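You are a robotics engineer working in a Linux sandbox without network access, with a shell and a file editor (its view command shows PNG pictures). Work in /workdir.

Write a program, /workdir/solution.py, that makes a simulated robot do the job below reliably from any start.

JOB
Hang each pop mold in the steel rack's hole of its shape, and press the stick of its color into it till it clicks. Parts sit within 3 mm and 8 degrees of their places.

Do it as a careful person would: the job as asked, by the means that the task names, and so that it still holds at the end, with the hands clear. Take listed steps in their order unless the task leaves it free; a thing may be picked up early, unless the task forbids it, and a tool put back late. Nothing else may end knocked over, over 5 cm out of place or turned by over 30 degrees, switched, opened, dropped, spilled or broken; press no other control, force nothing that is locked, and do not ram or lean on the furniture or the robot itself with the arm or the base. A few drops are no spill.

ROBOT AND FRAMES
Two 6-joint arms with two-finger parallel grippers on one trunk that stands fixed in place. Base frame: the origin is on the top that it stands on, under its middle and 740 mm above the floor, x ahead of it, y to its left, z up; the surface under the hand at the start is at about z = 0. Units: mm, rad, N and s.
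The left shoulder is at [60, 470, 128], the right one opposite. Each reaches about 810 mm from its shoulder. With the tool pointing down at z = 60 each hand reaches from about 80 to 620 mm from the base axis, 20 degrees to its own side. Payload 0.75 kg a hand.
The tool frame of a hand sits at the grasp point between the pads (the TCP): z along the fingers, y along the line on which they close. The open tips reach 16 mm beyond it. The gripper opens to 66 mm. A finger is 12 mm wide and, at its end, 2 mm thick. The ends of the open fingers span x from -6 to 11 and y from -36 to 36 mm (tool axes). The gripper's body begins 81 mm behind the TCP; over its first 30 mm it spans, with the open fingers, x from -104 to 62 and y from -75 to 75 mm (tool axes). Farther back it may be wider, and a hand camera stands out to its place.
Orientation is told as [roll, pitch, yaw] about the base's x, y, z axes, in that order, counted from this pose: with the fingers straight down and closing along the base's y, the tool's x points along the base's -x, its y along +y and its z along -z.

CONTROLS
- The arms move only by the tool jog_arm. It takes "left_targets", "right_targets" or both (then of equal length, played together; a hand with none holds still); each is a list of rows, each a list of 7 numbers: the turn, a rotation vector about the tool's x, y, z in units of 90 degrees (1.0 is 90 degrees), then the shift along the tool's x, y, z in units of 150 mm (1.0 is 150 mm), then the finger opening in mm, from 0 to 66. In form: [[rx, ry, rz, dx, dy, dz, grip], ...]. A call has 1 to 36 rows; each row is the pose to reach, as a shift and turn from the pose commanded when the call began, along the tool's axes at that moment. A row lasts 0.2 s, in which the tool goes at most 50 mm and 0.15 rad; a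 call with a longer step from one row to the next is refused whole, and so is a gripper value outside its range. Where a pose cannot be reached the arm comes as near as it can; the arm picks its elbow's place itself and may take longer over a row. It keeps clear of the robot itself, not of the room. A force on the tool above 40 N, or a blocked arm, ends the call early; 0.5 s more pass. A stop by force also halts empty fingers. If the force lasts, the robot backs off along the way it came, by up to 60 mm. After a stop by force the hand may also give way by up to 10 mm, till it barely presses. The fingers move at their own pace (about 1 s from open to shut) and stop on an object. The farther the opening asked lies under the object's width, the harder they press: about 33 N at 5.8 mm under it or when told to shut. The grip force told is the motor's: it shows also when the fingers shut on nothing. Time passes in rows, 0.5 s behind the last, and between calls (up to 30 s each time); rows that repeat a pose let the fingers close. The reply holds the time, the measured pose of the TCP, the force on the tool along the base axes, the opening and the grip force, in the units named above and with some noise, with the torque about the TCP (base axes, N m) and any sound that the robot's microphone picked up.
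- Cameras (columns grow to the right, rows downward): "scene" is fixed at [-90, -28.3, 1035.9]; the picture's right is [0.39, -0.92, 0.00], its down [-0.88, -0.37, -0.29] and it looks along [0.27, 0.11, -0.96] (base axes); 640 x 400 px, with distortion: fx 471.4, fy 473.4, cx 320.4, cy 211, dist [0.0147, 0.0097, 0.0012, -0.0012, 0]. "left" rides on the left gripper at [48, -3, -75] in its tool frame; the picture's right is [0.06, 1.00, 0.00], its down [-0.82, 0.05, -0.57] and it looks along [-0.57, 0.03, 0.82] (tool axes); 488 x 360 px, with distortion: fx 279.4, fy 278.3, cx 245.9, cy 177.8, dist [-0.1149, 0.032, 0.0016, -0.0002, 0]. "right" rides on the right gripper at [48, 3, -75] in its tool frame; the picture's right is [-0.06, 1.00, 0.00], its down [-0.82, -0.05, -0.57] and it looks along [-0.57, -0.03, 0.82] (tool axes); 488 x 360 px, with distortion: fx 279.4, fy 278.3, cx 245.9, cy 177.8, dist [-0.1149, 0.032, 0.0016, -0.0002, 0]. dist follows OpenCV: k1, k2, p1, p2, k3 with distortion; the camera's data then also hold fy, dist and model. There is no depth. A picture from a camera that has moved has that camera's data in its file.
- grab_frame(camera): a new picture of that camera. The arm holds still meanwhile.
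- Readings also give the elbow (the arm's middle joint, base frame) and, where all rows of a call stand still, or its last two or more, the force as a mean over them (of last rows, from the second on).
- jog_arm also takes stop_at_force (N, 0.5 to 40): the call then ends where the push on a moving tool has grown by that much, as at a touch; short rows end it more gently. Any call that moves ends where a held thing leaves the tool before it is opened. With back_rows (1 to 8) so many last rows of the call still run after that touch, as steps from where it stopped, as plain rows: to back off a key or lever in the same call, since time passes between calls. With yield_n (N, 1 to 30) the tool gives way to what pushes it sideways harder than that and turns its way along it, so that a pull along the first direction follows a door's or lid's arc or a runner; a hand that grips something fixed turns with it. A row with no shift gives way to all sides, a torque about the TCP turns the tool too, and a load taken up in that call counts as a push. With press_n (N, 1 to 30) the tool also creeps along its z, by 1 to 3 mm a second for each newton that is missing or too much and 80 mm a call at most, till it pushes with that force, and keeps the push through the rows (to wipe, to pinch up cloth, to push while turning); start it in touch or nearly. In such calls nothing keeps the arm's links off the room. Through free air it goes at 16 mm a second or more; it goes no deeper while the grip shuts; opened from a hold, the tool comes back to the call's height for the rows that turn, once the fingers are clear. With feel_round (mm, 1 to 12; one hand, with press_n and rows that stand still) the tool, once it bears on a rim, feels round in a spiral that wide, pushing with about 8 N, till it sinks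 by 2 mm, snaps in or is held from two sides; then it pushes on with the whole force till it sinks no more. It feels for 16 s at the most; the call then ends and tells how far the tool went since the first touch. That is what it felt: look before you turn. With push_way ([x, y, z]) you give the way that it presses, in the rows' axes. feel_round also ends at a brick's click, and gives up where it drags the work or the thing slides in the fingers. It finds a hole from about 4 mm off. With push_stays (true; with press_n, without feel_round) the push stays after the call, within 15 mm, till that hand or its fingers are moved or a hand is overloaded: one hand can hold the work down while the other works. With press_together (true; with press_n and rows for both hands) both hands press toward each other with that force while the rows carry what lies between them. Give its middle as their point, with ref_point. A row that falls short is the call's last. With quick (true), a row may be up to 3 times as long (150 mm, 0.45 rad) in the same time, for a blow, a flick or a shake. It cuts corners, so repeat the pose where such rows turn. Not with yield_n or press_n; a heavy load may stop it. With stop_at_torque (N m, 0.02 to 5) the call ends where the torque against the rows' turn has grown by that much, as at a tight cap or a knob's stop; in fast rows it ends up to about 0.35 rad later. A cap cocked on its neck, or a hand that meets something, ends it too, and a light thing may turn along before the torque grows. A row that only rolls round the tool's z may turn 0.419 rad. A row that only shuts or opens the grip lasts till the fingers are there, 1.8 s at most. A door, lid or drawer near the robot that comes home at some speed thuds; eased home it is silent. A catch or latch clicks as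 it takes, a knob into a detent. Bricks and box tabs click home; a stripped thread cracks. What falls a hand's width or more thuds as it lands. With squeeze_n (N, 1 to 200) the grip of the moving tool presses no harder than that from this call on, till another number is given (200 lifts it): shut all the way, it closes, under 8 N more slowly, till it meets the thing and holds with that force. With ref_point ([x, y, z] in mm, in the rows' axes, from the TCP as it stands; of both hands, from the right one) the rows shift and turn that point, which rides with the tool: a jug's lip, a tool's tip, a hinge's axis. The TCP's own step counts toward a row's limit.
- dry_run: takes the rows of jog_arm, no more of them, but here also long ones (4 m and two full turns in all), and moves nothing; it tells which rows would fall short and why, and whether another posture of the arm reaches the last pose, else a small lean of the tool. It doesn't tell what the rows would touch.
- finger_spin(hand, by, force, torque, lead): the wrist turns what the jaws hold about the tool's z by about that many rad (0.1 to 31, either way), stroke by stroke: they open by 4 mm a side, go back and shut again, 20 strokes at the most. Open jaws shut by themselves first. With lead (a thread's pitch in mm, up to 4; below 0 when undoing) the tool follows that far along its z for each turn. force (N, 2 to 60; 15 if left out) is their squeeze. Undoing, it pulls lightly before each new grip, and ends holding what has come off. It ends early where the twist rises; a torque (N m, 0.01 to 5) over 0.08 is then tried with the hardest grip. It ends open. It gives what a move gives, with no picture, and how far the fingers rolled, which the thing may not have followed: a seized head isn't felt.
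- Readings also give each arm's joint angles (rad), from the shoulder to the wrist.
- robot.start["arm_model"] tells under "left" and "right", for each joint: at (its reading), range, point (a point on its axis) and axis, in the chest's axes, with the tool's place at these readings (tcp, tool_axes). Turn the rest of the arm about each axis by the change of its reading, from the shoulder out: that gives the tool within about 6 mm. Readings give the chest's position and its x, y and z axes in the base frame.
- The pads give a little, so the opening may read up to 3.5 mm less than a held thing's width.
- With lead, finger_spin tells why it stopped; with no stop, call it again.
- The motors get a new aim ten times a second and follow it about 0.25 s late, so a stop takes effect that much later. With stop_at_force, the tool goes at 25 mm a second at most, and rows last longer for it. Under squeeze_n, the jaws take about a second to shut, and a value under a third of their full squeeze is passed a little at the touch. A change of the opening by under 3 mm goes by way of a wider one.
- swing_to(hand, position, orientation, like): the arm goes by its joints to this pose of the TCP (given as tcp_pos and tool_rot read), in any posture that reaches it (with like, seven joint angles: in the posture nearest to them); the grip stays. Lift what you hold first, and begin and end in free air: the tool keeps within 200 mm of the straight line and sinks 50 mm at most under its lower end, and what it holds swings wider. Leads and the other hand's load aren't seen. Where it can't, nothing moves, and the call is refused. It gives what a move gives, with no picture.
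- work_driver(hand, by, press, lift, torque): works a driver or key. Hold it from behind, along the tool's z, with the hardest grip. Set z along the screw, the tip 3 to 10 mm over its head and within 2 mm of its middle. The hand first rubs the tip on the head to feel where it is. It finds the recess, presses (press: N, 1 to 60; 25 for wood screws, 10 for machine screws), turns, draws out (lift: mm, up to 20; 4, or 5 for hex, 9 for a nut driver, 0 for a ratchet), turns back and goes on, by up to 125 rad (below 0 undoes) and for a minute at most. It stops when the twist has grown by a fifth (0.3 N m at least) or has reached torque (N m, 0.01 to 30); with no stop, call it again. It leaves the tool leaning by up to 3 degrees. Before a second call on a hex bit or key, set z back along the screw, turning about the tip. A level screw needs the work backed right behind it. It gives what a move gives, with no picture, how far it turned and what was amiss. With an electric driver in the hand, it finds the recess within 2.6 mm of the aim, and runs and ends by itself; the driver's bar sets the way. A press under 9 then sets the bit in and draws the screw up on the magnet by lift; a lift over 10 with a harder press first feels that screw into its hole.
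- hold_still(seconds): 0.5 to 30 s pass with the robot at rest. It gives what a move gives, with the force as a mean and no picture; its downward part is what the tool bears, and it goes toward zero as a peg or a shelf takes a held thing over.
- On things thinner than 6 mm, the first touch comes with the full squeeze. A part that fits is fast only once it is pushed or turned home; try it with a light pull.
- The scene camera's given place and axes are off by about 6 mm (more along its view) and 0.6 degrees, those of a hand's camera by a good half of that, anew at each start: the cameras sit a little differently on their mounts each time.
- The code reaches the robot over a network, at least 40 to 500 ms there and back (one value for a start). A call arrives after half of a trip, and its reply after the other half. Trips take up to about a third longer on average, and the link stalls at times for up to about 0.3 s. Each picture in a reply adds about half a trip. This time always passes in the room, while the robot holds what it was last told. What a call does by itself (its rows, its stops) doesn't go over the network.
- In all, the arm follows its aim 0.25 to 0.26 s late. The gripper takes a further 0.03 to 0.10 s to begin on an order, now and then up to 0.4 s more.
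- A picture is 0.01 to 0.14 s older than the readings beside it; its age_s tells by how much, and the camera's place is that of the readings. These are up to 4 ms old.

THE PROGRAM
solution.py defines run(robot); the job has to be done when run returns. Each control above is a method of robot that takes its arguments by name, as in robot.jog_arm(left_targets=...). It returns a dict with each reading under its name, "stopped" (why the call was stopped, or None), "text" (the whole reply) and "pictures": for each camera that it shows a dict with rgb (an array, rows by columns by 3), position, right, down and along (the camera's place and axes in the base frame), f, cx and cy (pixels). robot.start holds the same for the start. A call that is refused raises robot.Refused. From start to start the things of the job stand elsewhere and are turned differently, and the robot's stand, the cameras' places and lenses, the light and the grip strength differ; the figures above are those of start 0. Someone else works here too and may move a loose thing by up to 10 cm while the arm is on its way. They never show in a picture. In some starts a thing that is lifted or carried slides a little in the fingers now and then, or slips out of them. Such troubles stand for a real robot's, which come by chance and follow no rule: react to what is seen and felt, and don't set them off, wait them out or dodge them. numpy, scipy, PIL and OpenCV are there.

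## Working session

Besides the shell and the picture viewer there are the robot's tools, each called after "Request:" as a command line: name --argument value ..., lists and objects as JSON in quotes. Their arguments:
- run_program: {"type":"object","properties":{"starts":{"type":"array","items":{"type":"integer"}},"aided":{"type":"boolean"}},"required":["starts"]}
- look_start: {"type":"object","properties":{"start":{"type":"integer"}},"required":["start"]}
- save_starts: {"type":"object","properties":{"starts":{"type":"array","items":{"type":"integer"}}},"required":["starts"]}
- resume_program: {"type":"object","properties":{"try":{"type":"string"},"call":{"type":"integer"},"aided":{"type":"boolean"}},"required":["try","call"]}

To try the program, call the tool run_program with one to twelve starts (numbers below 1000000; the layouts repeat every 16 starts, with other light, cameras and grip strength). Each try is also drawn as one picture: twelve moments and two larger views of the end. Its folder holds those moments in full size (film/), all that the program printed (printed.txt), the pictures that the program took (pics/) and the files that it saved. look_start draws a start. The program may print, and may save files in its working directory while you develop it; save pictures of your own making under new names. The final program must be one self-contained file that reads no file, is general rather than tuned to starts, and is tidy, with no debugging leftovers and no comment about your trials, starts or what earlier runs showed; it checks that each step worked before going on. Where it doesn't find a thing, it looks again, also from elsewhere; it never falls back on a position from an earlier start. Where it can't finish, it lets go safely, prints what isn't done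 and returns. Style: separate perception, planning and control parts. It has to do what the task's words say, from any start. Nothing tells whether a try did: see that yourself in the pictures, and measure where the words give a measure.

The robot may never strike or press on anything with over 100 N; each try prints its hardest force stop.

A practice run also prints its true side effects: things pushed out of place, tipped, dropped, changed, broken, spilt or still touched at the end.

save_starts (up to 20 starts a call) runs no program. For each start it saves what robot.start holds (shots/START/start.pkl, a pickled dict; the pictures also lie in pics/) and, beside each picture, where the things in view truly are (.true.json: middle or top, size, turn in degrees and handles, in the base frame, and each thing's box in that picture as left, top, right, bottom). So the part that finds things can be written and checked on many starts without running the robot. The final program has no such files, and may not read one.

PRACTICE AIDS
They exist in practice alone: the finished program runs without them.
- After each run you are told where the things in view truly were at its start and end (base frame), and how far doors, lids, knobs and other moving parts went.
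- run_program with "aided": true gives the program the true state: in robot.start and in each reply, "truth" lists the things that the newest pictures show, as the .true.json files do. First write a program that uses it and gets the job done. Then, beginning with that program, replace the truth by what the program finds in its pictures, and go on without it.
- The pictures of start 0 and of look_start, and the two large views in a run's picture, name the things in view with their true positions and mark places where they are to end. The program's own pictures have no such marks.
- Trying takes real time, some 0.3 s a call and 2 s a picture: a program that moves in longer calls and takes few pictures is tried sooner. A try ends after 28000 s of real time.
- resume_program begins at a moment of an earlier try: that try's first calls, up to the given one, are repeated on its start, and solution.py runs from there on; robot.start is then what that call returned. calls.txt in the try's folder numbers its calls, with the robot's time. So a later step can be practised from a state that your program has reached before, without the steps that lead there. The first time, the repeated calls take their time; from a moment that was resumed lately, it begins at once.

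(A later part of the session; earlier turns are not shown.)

View /workdir/view/a.png

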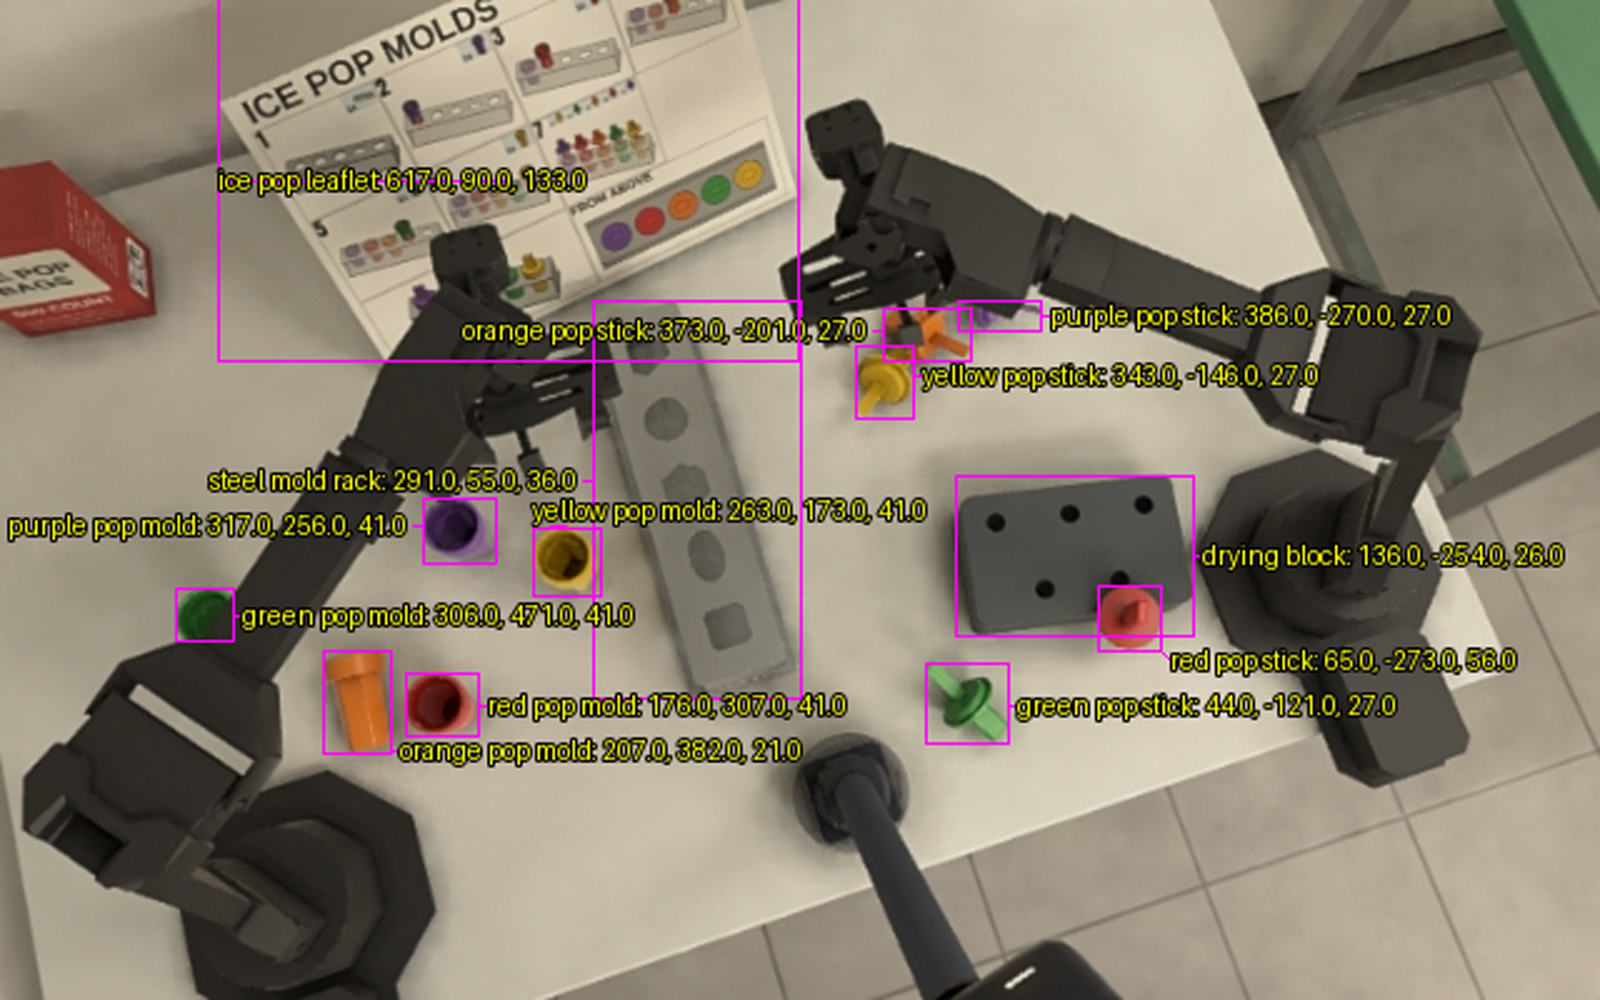

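```bash
mkdir -p /workdir/dev; cd /workdir; cat > dev/base.py <<'E'
import numpy as np, pickle, time
from scipy.spatial.transform import Rotation as Rot
R0=np.diag([-1.,1,-1])
def rz(a): c,s=np.cos(a),np.sin(a); return np.array([[c,-s,0],[s,c,0],[0,0,1]])
def ry(a): c,s=np.cos(a),np.sin(a); return np.array([[c,0,s],[0,1,0],[-s,0,c]])
def rx(a): c,s=np.cos(a),np.sin(a); return np.array([[1,0,0],[0,c,-s],[0,s,c]])
def pose(R,p):
    T=np.eye(4);T[:3,:3]=R;T[:3,3]=p;return T
def inv(T): return pose(T[:3,:3].T,-T[:3,:3].T@T[:3,3])
def rv(R): return Rot.from_matrix(R).as_rotvec()
def ex(v): return Rot.from_rotvec(v).as_matrix()
def tool(r,h):
    a=r[h+'_tool_rot']; return pose(rz(a[2])@ry(a[1])@rx(a[0])@R0,r[h+'_tcp_pos'])
def down(x,y,z,yaw=0,pitch=0,roll=0): return pose(rz(np.radians(yaw))@ry(np.radians(pitch))@rx(np.radians(roll))@R0,[x,y,z])
class Bot:
    def __init__(s,robot):
        s.r=robot; s.last=robot.start; s.cmd={h:tool(robot.start,h) for h in('left','right')}
        s.grip={'left':66,'right':66}; s.log=[('start',{},robot.start,None)]
    def call(s,name,**k):
        r=getattr(s.r,name)(**k); s.log.append((name,k,r,{h:c.copy() for h,c in s.cmd.items()}))
        if 'left_tcp_pos' in r: s.last=r
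        return r
    def move(s,h,T,grip=None,step=30,rstep=0.12,hold=1,**k):
        if grip is not None: s.grip[h]=grip
        while True:
            D=inv(s.cmd[h])@T; w=rv(D[:3,:3]); t=D[:3,3]
            n=max(1,int(np.ceil(max(np.linalg.norm(t)/step,np.linalg.norm(w)/rstep))))
            m=min(n,36-hold)
            rows=[[*(w*i/n/(np.pi/2)),*(t*i/n/150),s.grip[h]] for i in range(1,m+1)]
            rows+= [rows[-1]]*hold
            s.cmd[h]=s.cmd[h]@pose(ex(w*m/n),t*m/n)
            r=s.call('jog_arm',**{h+'_targets':[[float(x) for x in q] for q in rows]},**k)
            if m==n or r['stopped']: break
        M=tool(r,h)
        print(h,'t',r['time'],'cmd',np.round(T[:3,3],1),'err',np.round(M[:3,3]-T[:3,3],1),np.round(np.degrees(rv(M[:3,:3]@T[:3,:3].T)),1),'F',r[h+'_contact_force'],'gap',r[h+'_finger_gap'],r[h+'_grasp_force'],r['stopped'],list(r.get('pictures',{})))
        return r
    def pic(s,c): return s.call('grab_frame',camera=c)
    def save(s): pickle.dump(s.log,open('log.pkl','wb'))
E
cat > dev/e1.py <<'E'
def run(robot):
    b=Bot(robot)
    try:
        r=b.move('right',down(250,-330,260))
        print(r['text']); print(r.keys())
        r=b.move('left',down(230,90,260,yaw=-25))
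        r=b.pic('left'); print(r['text']); print(r.keys()); print(r.get('truth'))
        b.move('left',down(230,70,180,yaw=-25)); b.pic('left')
        b.move('left',down(255,125,120,yaw=-25)); b.pic('left')
        b.move('left',down(210,40,120,yaw=-25)); b.pic('left')
        b.move('left',down(196,82,130,yaw=-25,pitch=20)); b.pic('left')
        b.move('left',down(228,348,200,yaw=-25))
        b.move('left',down(228,348,125,yaw=0)); b.pic('left')
        b.move('left',down(228,348,125,yaw=0,pitch=25)); b.pic('left')
        b.move('left',down(394,310,125,yaw=0,pitch=0)); b.pic('left')
        b.move('left',down(392,152,125,yaw=0,pitch=0)); b.pic('left')
        b.move('left',down(283,20,150,yaw=0,pitch=0))
        b.move('left',down(283,20,100,yaw=0,pitch=0)); b.pic('left')
        b.move('left',down(283,20,100,yaw=-90,pitch=0)); b.pic('left')
        b.move('left',down(283,20,220,yaw=0,pitch=0))
        b.move('left',down(400,77,220,yaw=0,pitch=-25)); b.pic('left')
        b.move('left',down(440,10,150,yaw=0,pitch=-15)); b.pic('left')
        b.move('right',down(356,-143,200,yaw=0))
        b.move('right',down(356,-143,100,yaw=0)); b.pic('right')
        b.move('right',down(356,-143,100,yaw=70)); b.pic('right')
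        b.pic('scene')
    finally:
        b.save()
E
cat dev/base.py dev/e1.py > solution.py
```

```text
(no output)
```

Request:
run_program --starts '[0]' --aided true

```text
start 0: the program ran to its end; ended at 46 s after 36 calls; force stops 0; side effects: none; picture: runs/003_start0/film.png
truly, at the start (base frame, mm): steel mold rack middle [196.0, 82.0, 36.0], turned 65.0 degrees; red pop mold middle [129.0, 326.0, 41.0], turned -3.0 degrees; yellow pop mold middle [392.0, 152.0, 41.0], turned 146.0 degrees; green pop mold middle [394.0, 310.0, 41.0], turned -98.0 degrees; purple pop mold middle [228.0, 348.0, 41.0], turned -17.0 degrees; orange pop mold middle [227.0, 449.0, 41.0], turned -73.0 degrees; red pop stick middle [283.0, 20.0, 27.0], turned -70.0 degrees; yellow pop stick middle [16.0, -225.0, 27.0], turned -41.0 degrees; green pop stick middle [424.0, -165.0, 27.0], turned -8.0 degrees; purple pop stick middle [140.0, -215.0, 27.0], turned -55.0 degrees; orange pop stick middle [356.0, -143.0, 27.0], turned -137.0 degrees; ice pop leaflet middle [549.0, 77.0, 133.0], turned -88.0 degrees; drying block middle [245.0, -255.0, 26.0], turned -90.0 degrees
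truly, at the end (base frame, mm): steel mold rack middle [196.0, 82.0, 36.0], turned 65.0 degrees; red pop mold middle [129.0, 326.0, 41.0], turned -3.0 degrees; yellow pop mold middle [392.0, 152.0, 41.0], turned 146.0 degrees; green pop mold middle [394.0, 310.0, 41.0], turned -98.0 degrees; purple pop mold middle [228.0, 348.0, 41.0], turned -17.0 degrees; orange pop mold middle [227.0, 449.0, 41.0], turned -73.0 degrees; red pop stick middle [283.0, 20.0, 27.0], turned -70.0 degrees; yellow pop stick middle [16.0, -225.0, 27.0], turned -41.0 degrees; green pop stick middle [424.0, -165.0, 27.0], turned -8.0 degrees; purple pop stick middle [140.0, -215.0, 27.0], turned -55.0 degrees; orange pop stick middle [356.0, -143.0, 27.0], turned -137.0 degrees; ice pop leaflet middle [549.0, 77.0, 133.0], turned -88.0 degrees; drying block middle [245.0, -255.0, 26.0], turned -90.0 degrees
: -55.0, 'tilt': 116, 'foot_top_z': [-19.0, 72.0]}, {'name': 'orange pop stick', 'centre': [356.0, -143.0, 27.0], 'size': [54.0, 54.0, 96.0], 'yaw': -137.0, 'tilt': 116, 'foot_top_z': [-20.0, 73.0]}, {'name': 'drying block', 'centre': [245.0, -255.0, 26.0], 'size': [190.0, 116.0, 52.0], 'yaw': -90.0, 'tilt': 0, 'foot_top_z': [0.0, 52.0]}, {'name': 'ice pop leaflet', 'centre': [549.0, 77.0, 133.0], 'size': [420.0, 193.0, 265.0], 'yaw': -88.0, 'tilt': 0, 'foot_top_z': [0.0, 265.0]}]
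left t 6.3 cmd [230.  70. 180.] err [3.  1.5 3.4] [-0.5 -0.3  0.1] F [2.0, 0.1, 3.3] gap 66.1 0.1 None []
left t 7.9 cmd [255. 125. 120.] err [-0.2 -0.7 -3.7] [0.6 0.  0.2] F [4.4, -6.0, 0.1] gap 66.1 0.1 None []
left t 9.8 cmd [210.  40. 120.] err [ 0.5  2.  -1.2] [ 0.5 -0.3 -0.2] F [-2.1, 8.6, -0.6] gap 66.1 0.0 None []
left t 11.4 cmd [196.  82. 130.] err [-0.4 -0.1 -1.3] [ 0.4 -0.6 -0.2] F [-3.7, 7.1, -1.3] gap 66.1 0.1 None []
left t 14.5 cmd [228. 348. 200.] err [ 0.1 -3.8 -0.3] [-0.5 -0.2 -0.1] F [2.5, -4.4, 2.5] gap 66.1 0.0 None []
left t 16.1 cmd [228. 348. 125.] err [-0.1 -2.4  3.5] [-0.8 -0.5 -0.9] F [1.3, -0.7, 3.1] gap 66.1 0.0 None []
left t 18.0 cmd [228. 348. 125.] err [-1.7 -0.5  0. ] [-0.3 -0.   0. ] F [-4.6, 1.8, -1.7] gap 66.1 0.1 None []
left t 20.2 cmd [394. 310. 125.] err [-5.9 -1.4 -0.3] [-0.4  0.5 -0.9] F [-6.1, 1.9, -1.6] gap 66.1 0.1 None []
left t 22.5 cmd [392. 152. 125.] err [-0.2  1.1  0.1] [-0.1  0.3 -0.4] F [-6.3, 7.3, -1.8] gap 66.1 0.1 None []
left t 24.7 cmd [283.  20. 150.] err [-0.1  1.7  0.1] [ 0.3 -0.  -0.5] F [-4.3, 10.3, -3.1] gap 66.1 0.1 None []
left t 25.9 cmd [283.  20. 100.] err [ 0.5 -1.6  3.9] [-0.3 -0.3 -0.7] F [0.0, -0.5, 2.6] gap 66.1 0.0 None []
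left t 29.8 cmd [283.  20. 100.] err [1.  0.3 0. ] [ 0.5 -0.2  0.5] F [-3.6, 5.7, 0.0] gap 66.1 0.1 None []
left t 33.6 cmd [283.  20. 220.] err [ 1.7 -0.3  0.3] [ 0.2 -0.  -0.1] F [-5.0, 12.4, -5.0] gap 66.1 0.0 None []
left t 35.5 cmd [400.  77. 220.] err [-1.2 -5.3 -8.3] [ 0.6  0.7 -0. ] F [6.4, -10.7, 2.3] gap 66.1 0.1 None []
left t 37.5 cmd [440.  10. 150.] err [-3.5 -2.5 -2.3] [ 0.6 -0.  -0. ] F [-4.0, 5.1, -0.6] gap 66.1 0.1 None []
right t 40.2 cmd [ 356. -143.  200.] err [-2.5 -3.4 -0.1] [ 0.3  0.2 -0.1] F [-5.3, -5.8, -3.3] gap 66.1 0.1 None []
right t 41.8 cmd [ 356. -143.  100.] err [0.3 0.4 5.9] [ 0.8 -0.3 -0.2] F [0.3, 0.1, 2.8] gap 66.1 0.0 None []
right t 45.1 cmd [ 356. -143.  100.] err [ 36.8 -39.1   2.7] [ -0.1  -0.6 -10.3] F [10.3, -13.6, 1.2] gap 66.1 0.2 None []
```

```bash
cd /workdir; ls runs/003_start0 runs/003_start0/pics; head -c 2500 runs/003_start0/printed.txt; echo; cut -c1-200 runs/003_start0/calls.txt | head -8; python3 -c "
import cv2, numpy as np, glob
fs=[f for f in sorted(glob.glob('runs/003_start0/pics/*.png')) if 'scene' not in f and '000_' not in f]
print(fs)
ims=[cv2.imread(f) for f in fs]
while len(ims)%4: ims.append(ims[0]*0)
cv2.imwrite('view/a.png',np.vstack([np.hstack(ims[4*r:4*r+4]) for r in range(len(ims)//4)]))
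"
```

```text
runs/003_start0:
calls.txt
film
film.png
log.pkl
pics
printed.txt
solution.py

runs/003_start0/pics:
000_left.json
000_left.png
000_right.json
000_right.png
000_scene.json
000_scene.png
003_left.json
003_left.png
006_left.json
006_left.png
008_left.json
008_left.png
010_left.json
010_left.png
013_left.json
013_left.png
016_left.json
016_left.png
019_left.json
019_left.png
021_left.json
021_left.png
023_left.json
023_left.png
027_left.json
027_left.png
030_left.json
030_left.png
034_left.json
034_left.png
036_left.json
036_left.png
040_right.json
040_right.png
042_right.json
042_right.png
043_scene.json
043_scene.png
right t 2.8 cmd [ 250. -330.  260.] err [-1.5 -1.4 -0.7] [ 0.6 -0.1  0.1] F [3.3, 3.9, 3.2] gap 66.1 0.0 None []
time: 2.8
left_tcp_pos: [280.7, 216.6, 317.2]
left_tool_rot: [0.014, 0.012, -0.003]
left_contact_force: [0.9, -0.5, 0.6]
left_ft_torque: [-0.05, 0.04, -0.02]
left_finger_gap: 66.1
left_grasp_force: 0.0
left_joint angles: [0.855, -0.023, 0.0, 1.297, 0.0, 1.885, 0.852]
left_elbow: [94.5, 431.8, 430.7]
right_tcp_pos: [248.5, -331.4, 259.3]
right_tool_rot: [0.01, -0.002, 0.002]
right_contact_force: [3.3, 3.9, 3.2]
right_ft_torque: [-0.01, -0.08, -0.07]
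right_finger_gap: 66.1
right_grasp_force: 0.0
right_joint angles: [0.628, -0.412, 0.0, 1.874, 0.009, 1.672, 0.627]
right_elbow: [7.0, -511.6, 428.2]
right joints allow a turn about the tool's z of: [2.443, -3.665]
chest position: [0.1, 0.0, 127.9]
chest axes: [[1.0, 0.0, 0.0], [0.0, 1.0, 0.0], [0.0, 0.0, 1.0]]
dict_keys(['stopped', 'text', 'time', 'left_tcp_pos', 'left_tool_rot', 'left_contact_force', 'left_ft_torque', 'left_finger_gap', 'left_grasp_force', 'left_joint angles', 'left_elbow', 'right_tcp_pos', 'right_tool_rot', 'right_contact_force', 'right_ft_torque', 'right_finger_gap', 'right_grasp_force', 'right_joint angles', 'right_elbow', "right joints allow a turn about the tool's z of", 'chest position', 'chest axes', 'truth', 'pictures'])
left t 4.6 cmd [230.  90. 260.] err [0.4 2.4 0.8] [0.3 0.  0.6] F [-4.1, 6.9, -4.4] gap 66.1 0.1 None []
taken
dict_keys(['stopped', 'text', 'taken', 'truth', 'pictures'])
[{'name': 'steel mold rack', 'centre': [196.0, 82.0, 36.0], 'size': [340.0, 100.0, 72.0], 'yaw': 65.0, 'tilt': 0, 'foot_top_z': [0.0, 72.0]}, {'name': 'red pop mold', 'centre': [129.0, 326.0, 41.0], 'size': [50.0, 50.0, 82.0], 'yaw': -3.0, 'tilt': 0, 'foot_top_z': [0.0, 82.0]}, {'name': 'yellow pop mold', 'centre': [392.0, 152.0, 41.0], 'size': [50.0, 50.0, 82.0], 'yaw': 146.0, 'tilt': 0, 'foot_top_z': [0.0, 82.0]}, {'name': 'green pop mold', 'centre': [394.0, 310.0, 41.0], 'size': [50.0, 50.0, 82.0], 'yaw': -98.0, 'tilt': 0, 'foot_top_z': [0.0, 82.0]}, {'name': 'purple pop mold', 'centre': [228.0, 348.0, 41.0], 'size': [50.0, 50.0, 82.0], 'yaw': -17.0, 'tilt': 0, 'foot_top_z': [0.0, 82.0]}, {'name': 'orange pop mold', 'centre': [227.0, 449.0, 41.0], 'size': [50.0, 50.0, 82.0], 'yaw': -73.0, 'tilt': 0, 'foot_top_z': [0.0, 82.0]}, {'name': 'red pop stick', 'centre':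 [283.0, 20.0, 27.0], 'size': [54.0, 54.0, 96.0], 'yaw': -70.0, 'tilt': 116, 'foot_top_z': [-19.0, 72.0]}, {'name': 'yellow pop 
1 2.8 s jog_arm
2 4.6 s jog_arm
3 4.8 s grab_frame
4 6.3 s jog_arm
5 6.4 s grab_frame
6 7.9 s jog_arm
7 8.1 s grab_frame
8 9.8 s jog_arm
['runs/003_start0/pics/003_left.png', 'runs/003_start0/pics/006_left.png', 'runs/003_start0/pics/008_left.png', 'runs/003_start0/pics/010_left.png', 'runs/003_start0/pics/013_left.png', 'runs/003_start0/pics/016_left.png', 'runs/003_start0/pics/019_left.png', 'runs/003_start0/pics/021_left.png', 'runs/003_start0/pics/023_left.png', 'runs/003_start0/pics/027_left.png', 'runs/003_start0/pics/030_left.png', 'runs/003_start0/pics/034_left.png', 'runs/003_start0/pics/036_left.png', 'runs/003_start0/pics/040_right.png', 'runs/003_start0/pics/042_right.png']
```

View /workdir/view/a.png

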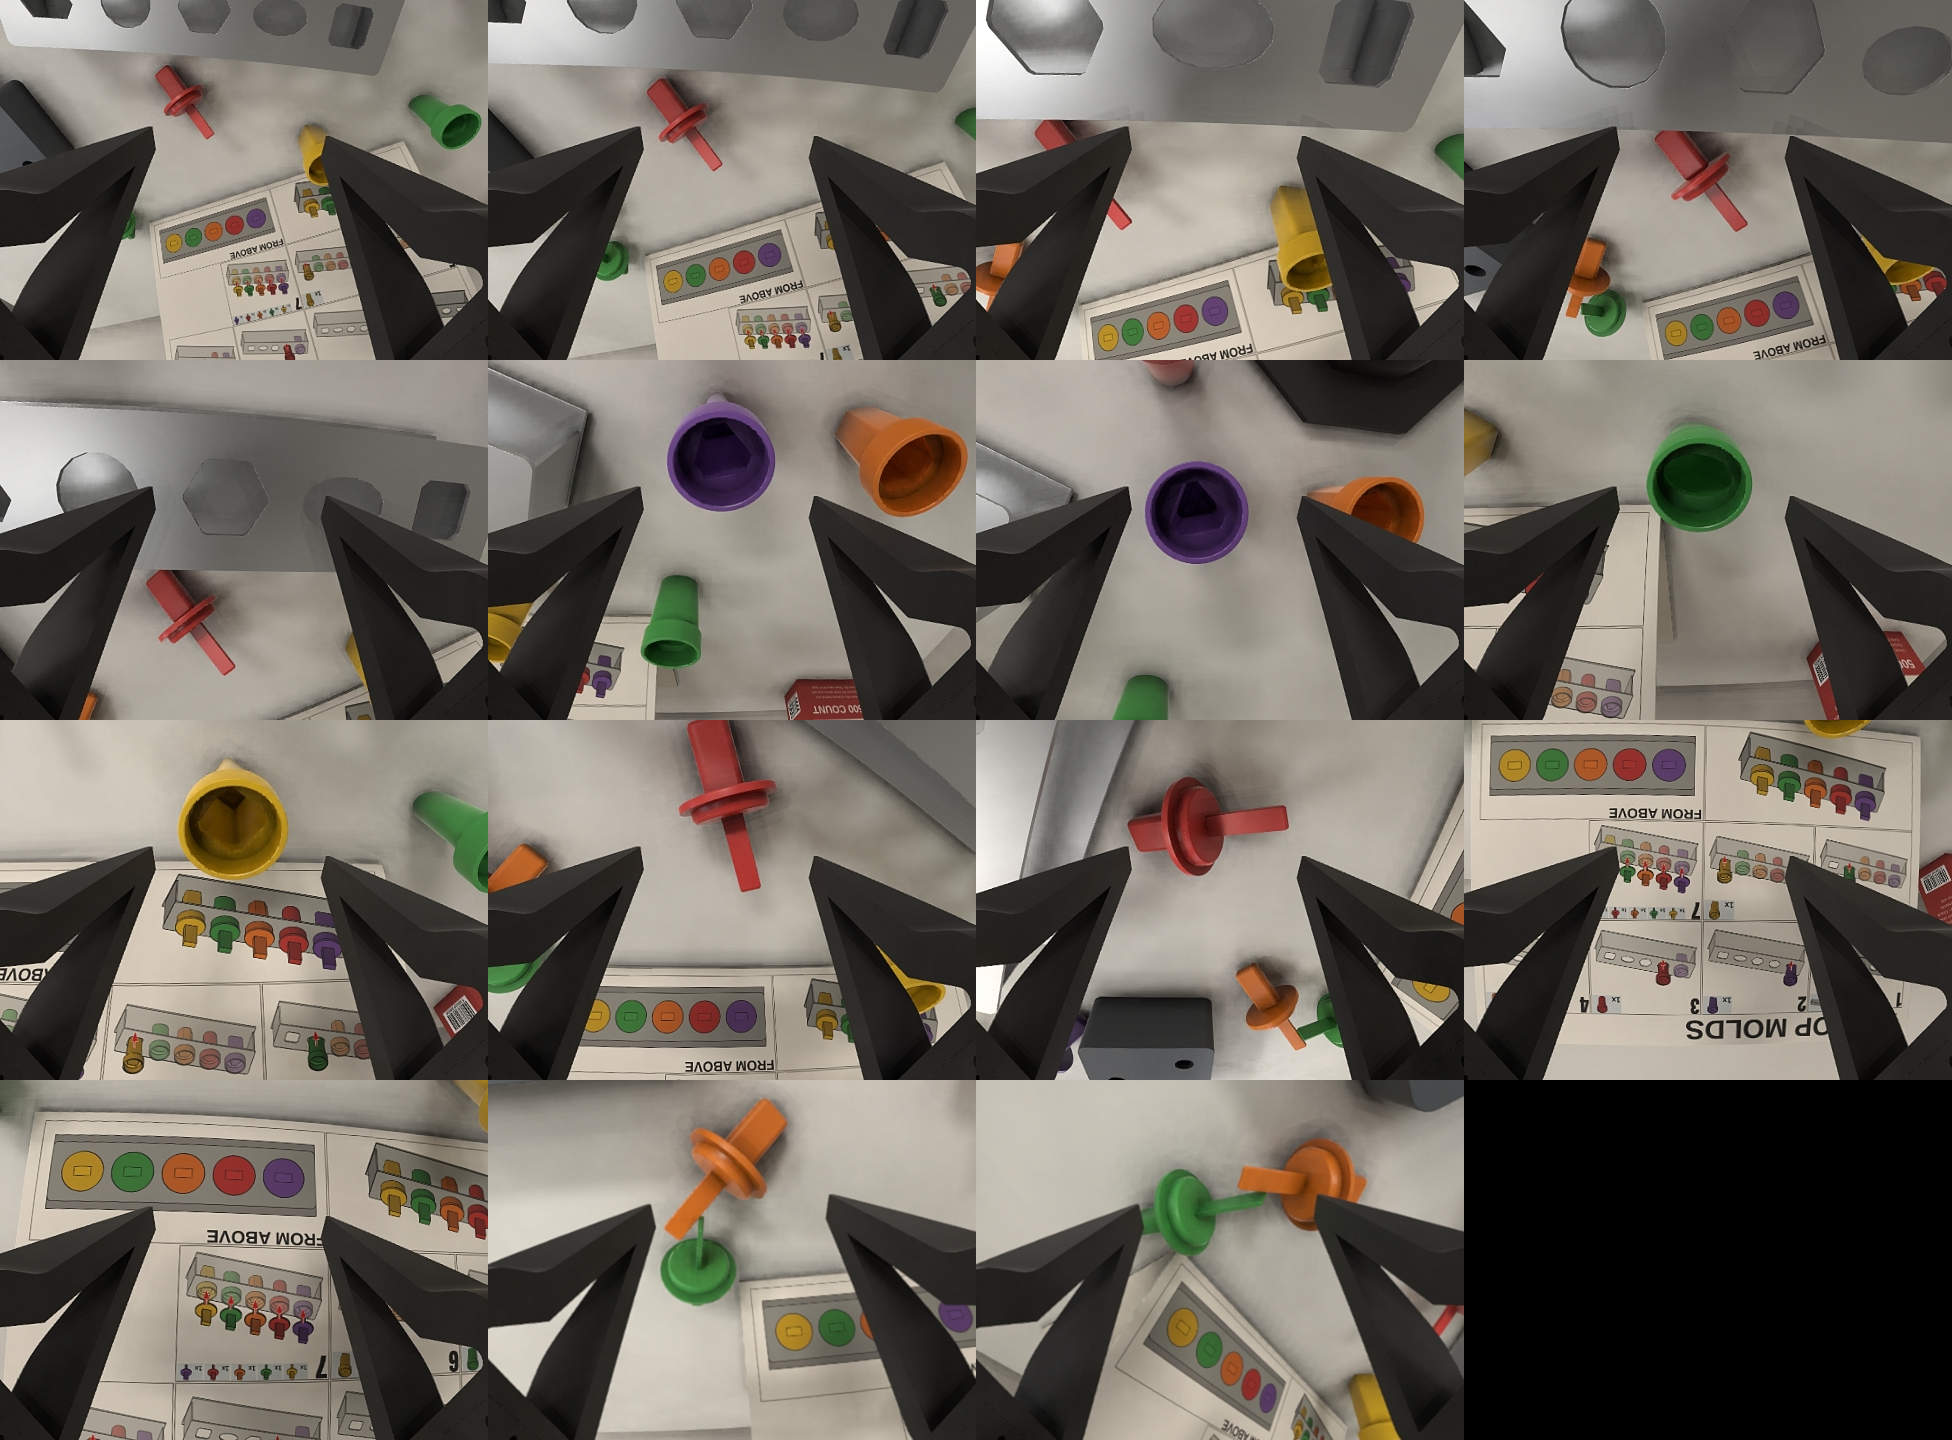

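```bash
cd /workdir; cat > dev/crop.py <<'E'
import cv2,numpy as np,sys
def crop(f,x,y,w,h,s,gamma=1.0):
    im=cv2.imread(f); im=cv2.copyMakeBorder(im,200,200,200,200,cv2.BORDER_CONSTANT)[y+200:y+h+200,x+200:x+w+200]
    im=(255*(im/255.)**gamma).astype(np.uint8)
    return cv2.resize(im,None,fx=s,fy=s,interpolation=cv2.INTER_CUBIC)
def grid(ims,n):
    ims=list(ims)
    while len(ims)%n: ims.append(ims[0]*0)
    return np.vstack([np.hstack(ims[n*r:n*r+n]) for r in range(len(ims)//n)])
E
python3 -c "
import sys; sys.path.insert(0,'dev')
from crop import *
p='runs/003_start0/pics/'
ims=[crop(p+'016_left.png',150,20,160,160,3,0.6),crop(p+'019_left.png',140,70,160,160,3,0.6),crop(p+'021_left.png',155,40,160,160,3,0.6),crop(p+'023_left.png',155,20,160,160,3,0.7),
crop(p+'027_left.png',160,0,160,160,3,0.8),crop(p+'030_left.png',150,30,160,160,3,0.8),crop(p+'040_right.png',160,10,160,160,3,0.8),crop(p+'016_left.png',330,20,160,160,3,0.7)]
cv2.imwrite('view/a.png',grid(ims,4))
"
```

```text
(no output)
```

View /workdir/view/a.png

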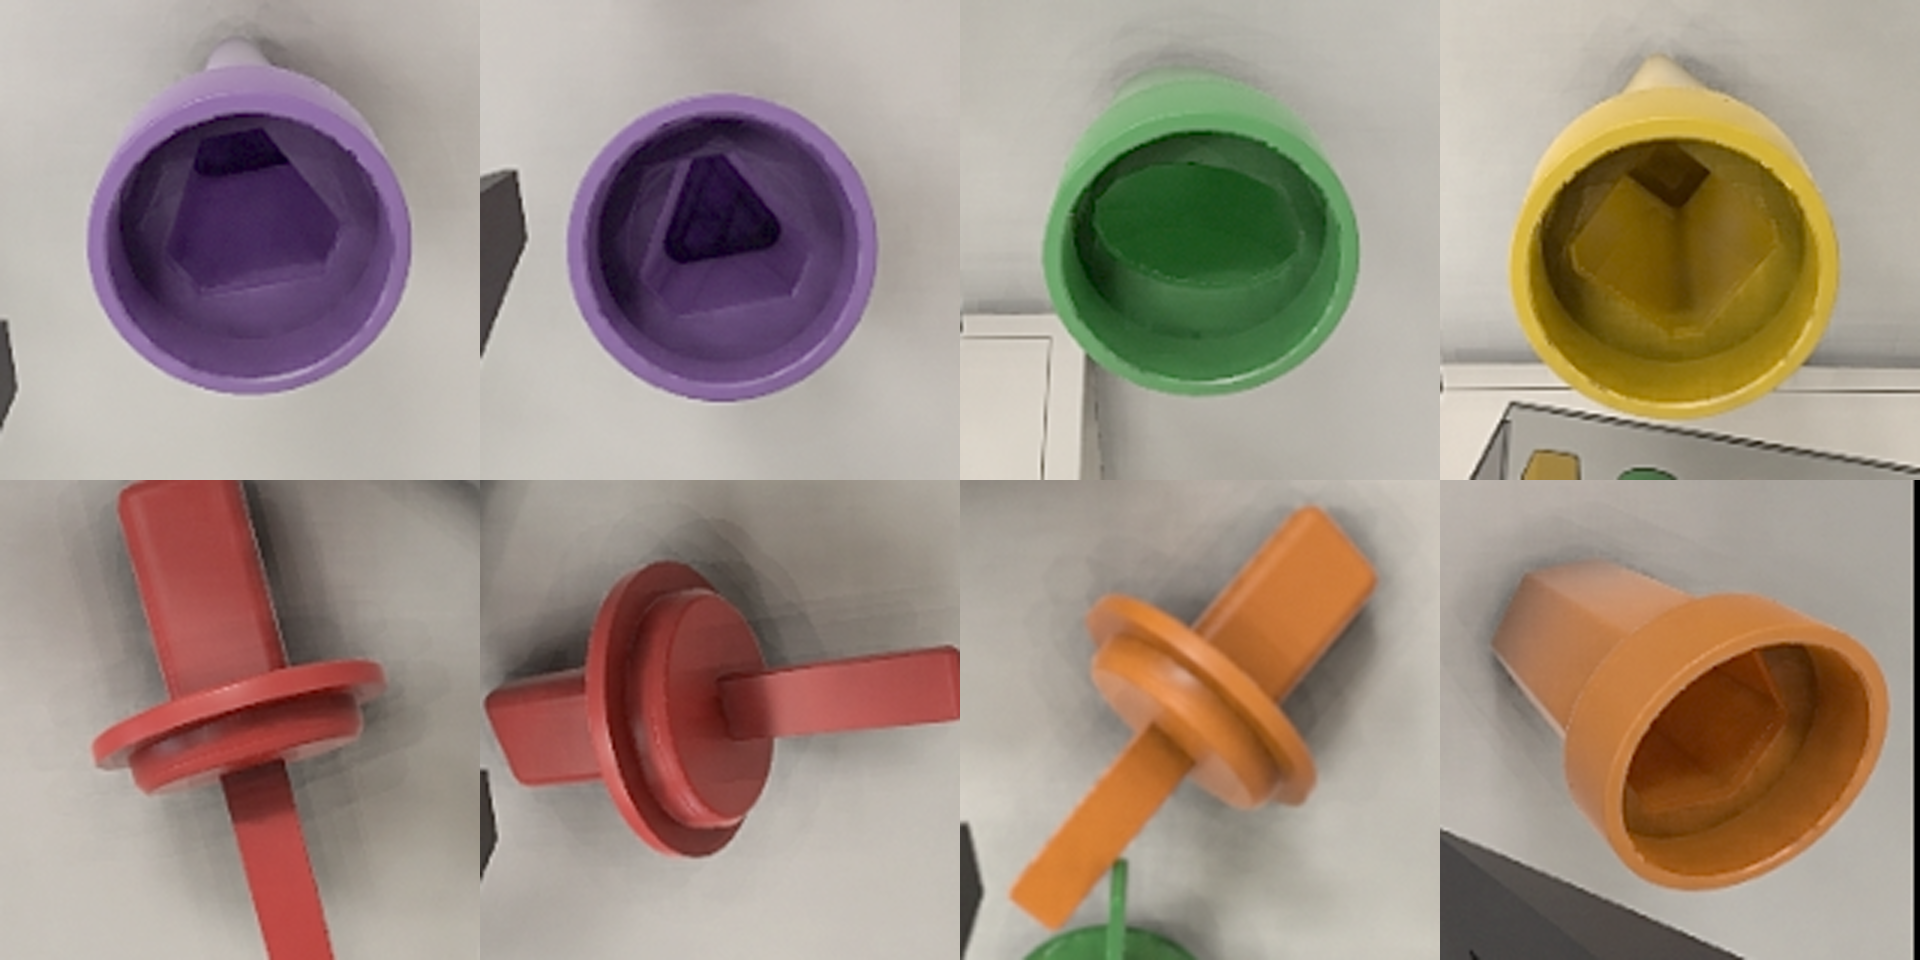

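```bash
cd /workdir; python3 - <<'E'
import pickle,numpy as np,sys
sys.path.insert(0,'dev')
from base import *
np.set_printoptions(precision=3,suppress=True,linewidth=200)
for s in range(16):
    d=pickle.load(open(f'shots/{s}/start.pkl','rb'))
    o=''
    for h in('left','right'):
        p=d['pictures'][h]
        C=pose(np.array([p['right'],p['down'],p['along']]).T,p['position'])
        X=inv(tool(d,h))@C
        o+=f"{X[:3,3].round(1)} {X[:3,2].round(2)} {p['f']} {p['cx']} {p['cy']} {p['dist'][:2]} {p['rgb'].shape[:2]} {p['model']} | "
    p=d['pictures']['scene']
    print(s,o,p['model'],p['dist'][:2],p['rgb'].shape[:2])
E
cat >> dev/base.py <<'E'
L1,L2,L3,A0=305.94,300.0,200.0,np.arctan2(60,300)
SH={'left':np.array([60,470,128.]),'right':np.array([60,-470,128.])}; SG={'left':-1,'right':1}
LO=np.array([-3.054,-1.815,0.035,-3.054,-1.8326,-3.054]); HI=np.array([3.054,1.2217,3.1067,3.054,2.199,3.054])
def joints(r,h): return np.array(r[h+'_joint angles'])[[0,1,3,4,5,6]]
def fk(h,q):
    s=SG[h]; A=rz(s*q[0]); e=SH[h]+A@ry(q[1]+A0)@[0,0,L1]; B=A@ry(q[1]+q[2]); w=e+B@[0,0,L2]
    R=B@rz(s*q[3])@ry(q[4])@rz(s*q[5]); return pose(R,w+R@[0,0,L3])
def ik(h,T,flip=False):
    s=SG[h]; w=T[:3,3]-L3*T[:3,2]-SH[h]; psi=np.arctan2(w[1],w[0]); r=np.hypot(w[0],w[1]); d=np.linalg.norm(w)
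    c=(d*d-L1*L1-L2*L2)/(2*L1*L2)
    if abs(c)>1: return None
    e=np.arccos(c); a=np.arctan2(r,w[2])-np.arctan2(L2*np.sin(e),L1+L2*c)
    M=(rz(psi)@ry(a+e)).T@T[:3,:3]; k=-1 if flip else 1
    q=np.array([s*psi,a-A0,e+A0,s*np.arctan2(k*M[1,2],k*M[0,2]),k*np.arccos(np.clip(M[2,2],-1,1)),s*np.arctan2(k*M[2,1],-k*M[2,0])])
    return q if (q>LO).all() and (q<HI).all() else None
def campose(p): return pose(np.array([p['right'],p['down'],p['along']]).T,p['position'])
def pathok(h,A,B,m=0.08):
    D=inv(A)@B; w=rv(D[:3,:3]); q0=None
    for t in np.linspace(0,1,20):
        q=ik(h,A@pose(ex(w*t),D[:3,3]*t))
        if q is None or (q<LO+m).any() or (q>HI-m).any() or q[2]<0.5: return False
        if q0 is not None and abs(q-q0).max()>0.6: return False
        q0=q
    return True
E
cat > dev/e2.py <<'E'
def run(robot):
    b=Bot(robot); rng=np.random.default_rng(1)
    rack=[t for t in robot.start['truth'] if 'rack' in t['name']][0]
    c=np.array(rack['centre'])+[0,0,36]; ax=rz(np.radians(rack['yaw']))[:,0]
    try:
        for h,o in(('left','right'),('right','left')):
            b.move(o,down(280,-430*SG[h]*-1,260))
            X=inv(tool(robot.start,h))@campose(robot.start['pictures'][h])
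            n=0
            for tries in range(5000):
                T=down(0,0,0,rack['yaw']+90+180*rng.integers(2)+rng.normal()*35,rng.uniform(-15,40),rng.normal()*15)
                ray=(T@X)[:3,:3]@np.array([0,-0.38,1]); ray/=np.linalg.norm(ray)
                T[:3,3]=c+ax*rng.uniform(-50,50)-ray*rng.uniform(170,290)-(T@X)[:3,3]
                w=T[:3,3]-200*T[:3,2]
                if T[2,3]<140 or w[0]<150 or w[0]>420 or T[0,3]>380 or T[0,3]<130 or not pathok(h,b.cmd[h],T): continue
                b.move(h,T,hold=2); b.pic(h); n+=1
                if n>=24: break
            if pathok(h,b.cmd[h],down(280,-250*SG[h],260)): b.move(h,down(280,-250*SG[h],260))
        b.pic('scene')
    finally:
        b.save()
E
cat dev/base.py dev/e2.py > solution.py
python3 - <<'E'
import pickle,numpy as np,sys
sys.path.insert(0,'/workdir/dev')
from base import *
L=pickle.load(open('/workdir/runs/003_start0/log.pkl','rb'))
for n,k,r,c in L[:12]:
    if 'left_tcp_pos' in r:
        print([np.round(fk(h,joints(r,h))[:3,3]-tool(r,h)[:3,3],1) for h in SH], np.round(ik('left',tool(r,'left'))-joints(r,'left'),3))
E
```

```text
0 [ 48.8  -2.6 -75.1] [-0.57  0.04  0.82] 279.4 245.9 177.8 [-0.115  0.032] (360, 488) radial | [ 47.6   3.5 -74.8] [-0.57 -0.03  0.82] 279.4 245.9 177.8 [-0.115  0.032] (360, 488) radial |  radial [0.015 0.01 ] (400, 640)
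1 [ 47.6  -3.2 -74.8] [-0.57  0.03  0.82] 279.4 245.9 177.8 [-0.115  0.032] (360, 488) radial | [ 48.5   2.1 -74.8] [-0.57 -0.03  0.82] 279.4 245.9 177.8 [-0.115  0.032] (360, 488) radial |  radial [0.015 0.01 ] (400, 640)
2 [ 47.5  -2.3 -75.2] [-0.57  0.03  0.82] 279.4 245.9 177.8 [-0.115  0.032] (360, 488) radial | [ 47.3   2.1 -75. ] [-0.57 -0.03  0.82] 279.4 245.9 177.8 [-0.115  0.032] (360, 488) radial |  radial [0.015 0.01 ] (400, 640)
3 [ 48.5  -3.  -74.7] [-0.57  0.04  0.82] 279.4 245.9 177.8 [-0.115  0.032] (360, 488) radial | [ 47.8   3.8 -74.9] [-0.57 -0.03  0.82] 279.4 245.9 177.8 [-0.115  0.032] (360, 488) radial |  radial [0.015 0.01 ] (400, 640)
4 [ 48.4  -2.4 -74.9] [-0.57  0.04  0.82] 279.4 245.9 177.8 [-0.115  0.032] (360, 488) radial | [ 47.3   3.  -74.8] [-0.57 -0.03  0.82] 279.4 245.9 177.8 [-0.115  0.032] (360, 488) radial |  radial [0.015 0.01 ] (400, 640)
5 [ 47.6  -3.6 -74.9] [-0.58  0.03  0.82] 279.4 245.9 177.8 [-0.115  0.032] (360, 488) radial | [ 48.8   2.9 -75.1] [-0.57 -0.03  0.82] 279.4 245.9 177.8 [-0.115  0.032] (360, 488) radial |  radial [0.015 0.01 ] (400, 640)
6 [ 47.9  -2.3 -75.1] [-0.57  0.03  0.82] 279.4 245.9 177.8 [-0.115  0.032] (360, 488) radial | [ 47.1   2.8 -74.7] [-0.57 -0.03  0.82] 279.4 245.9 177.8 [-0.115  0.032] (360, 488) radial |  radial [0.015 0.01 ] (400, 640)
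7 [ 48.5  -1.9 -75.2] [-0.57  0.03  0.82] 279.4 245.9 177.8 [-0.115  0.032] (360, 488) radial | [ 47.3   3.  -74.9] [-0.57 -0.03  0.82] 279.4 245.9 177.8 [-0.115  0.032] (360, 488) radial |  radial [0.015 0.01 ] (400, 640)
8 [ 47.7  -2.5 -75.1] [-0.57  0.03  0.82] 279.4 245.9 177.8 [-0.115  0.032] (360, 488) radial | [ 48.    2.2 -74.8] [-0.58 -0.03  0.82] 279.4 245.9 177.8 [-0.115  0.032] (360, 488) radial |  radial [0.015 0.01 ] (400, 640)
9 [ 46.2  -2.5 -72.5] [-0.58  0.04  0.82] 279.4 245.9 177.8 [-0.115  0.032] (360, 488) radial | [ 47.2   2.6 -75. ] [-0.57 -0.04  0.82] 279.4 245.9 177.8 [-0.115  0.032] (360, 488) radial |  radial [0.015 0.01 ] (400, 640)
10 [ 48.3  -2.8 -75.1] [-0.58  0.04  0.82] 279.4 245.9 177.8 [-0.115  0.032] (360, 488) radial | [ 47.6   3.5 -74.9] [-0.58 -0.03  0.82] 279.4 245.9 177.8 [-0.115  0.032] (360, 488) radial |  radial [0.015 0.01 ] (400, 640)
11 [ 48.4  -2.6 -74.7] [-0.57  0.03  0.82] 279.4 245.9 177.8 [-0.115  0.032] (360, 488) radial | [ 47.3   3.6 -74.7] [-0.57 -0.04  0.82] 279.4 245.9 177.8 [-0.115  0.032] (360, 488) radial |  radial [0.015 0.01 ] (400, 640)
12 [ 47.7  -3.2 -74.8] [-0.58  0.03  0.82] 279.4 245.9 177.8 [-0.115  0.032] (360, 488) radial | [ 49.    2.8 -75. ] [-0.57 -0.04  0.82] 279.4 245.9 177.8 [-0.115  0.032] (360, 488) radial |  radial [0.015 0.01 ] (400, 640)
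13 [ 47.7  -2.4 -74.9] [-0.57  0.03  0.82] 279.4 245.9 177.8 [-0.115  0.032] (360, 488) radial | [ 47.6   2.4 -74.7] [-0.57 -0.03  0.82] 279.4 245.9 177.8 [-0.115  0.032] (360, 488) radial |  radial [0.015 0.01 ] (400, 640)
14 [ 48.2  -3.3 -75.2] [-0.57  0.03  0.82] 279.4 245.9 177.8 [-0.115  0.032] (360, 488) radial | [ 48.5   3.3 -74.9] [-0.57 -0.03  0.82] 279.4 245.9 177.8 [-0.115  0.032] (360, 488) radial |  radial [0.015 0.01 ] (400, 640)
15 [ 48.1  -3.4 -74.9] [-0.57  0.04  0.82] 279.4 245.9 177.8 [-0.115  0.032] (360, 488) radial | [ 48.1   3.2 -74.7] [-0.57 -0.03  0.82] 279.4 245.9 177.8 [-0.115  0.032] (360, 488) radial |  radial [0.015 0.01 ] (400, 640)
[array([-0.1, -0.9, -0.1]), array([-0. ,  0.4, -0.6])] [-0.001 -0.001  0.001 -0.002  0.001  0.   ]
[array([ 0.1, -0.5, -0.1]), array([0.3, 0.7, 0.2])] [-0.001 -0.001  0.    -0.     0.001 -0.001]
[array([ 0.5, -0.3,  0.4]), array([ 0.1,  0.6, -0.3])] [ 0.001 -0.     0.002  0.     0.001  0.   ]
[array([ 0.1, -0.2,  0.2]), array([ 0.2,  0.7, -0.2])] [ 0.    -0.     0.001 -0.    -0.     0.001]
[array([-0.4, -0.8,  0. ]), array([ 0.4,  0.6, -0.1])] [-0.001 -0.002  0.002 -0.002 -0.001  0.   ]
[array([-0.1, -0.3, -0.4]), array([ 0.1,  0.4, -0.1])] [ 0.    -0.002  0.001 -0.002 -0.     0.   ]
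[array([ 0.1, -0.4, -0.4]), array([ 0.2,  0.3, -0.2])] [-0.    -0.002  0.002 -0.001 -0.001  0.   ]
```

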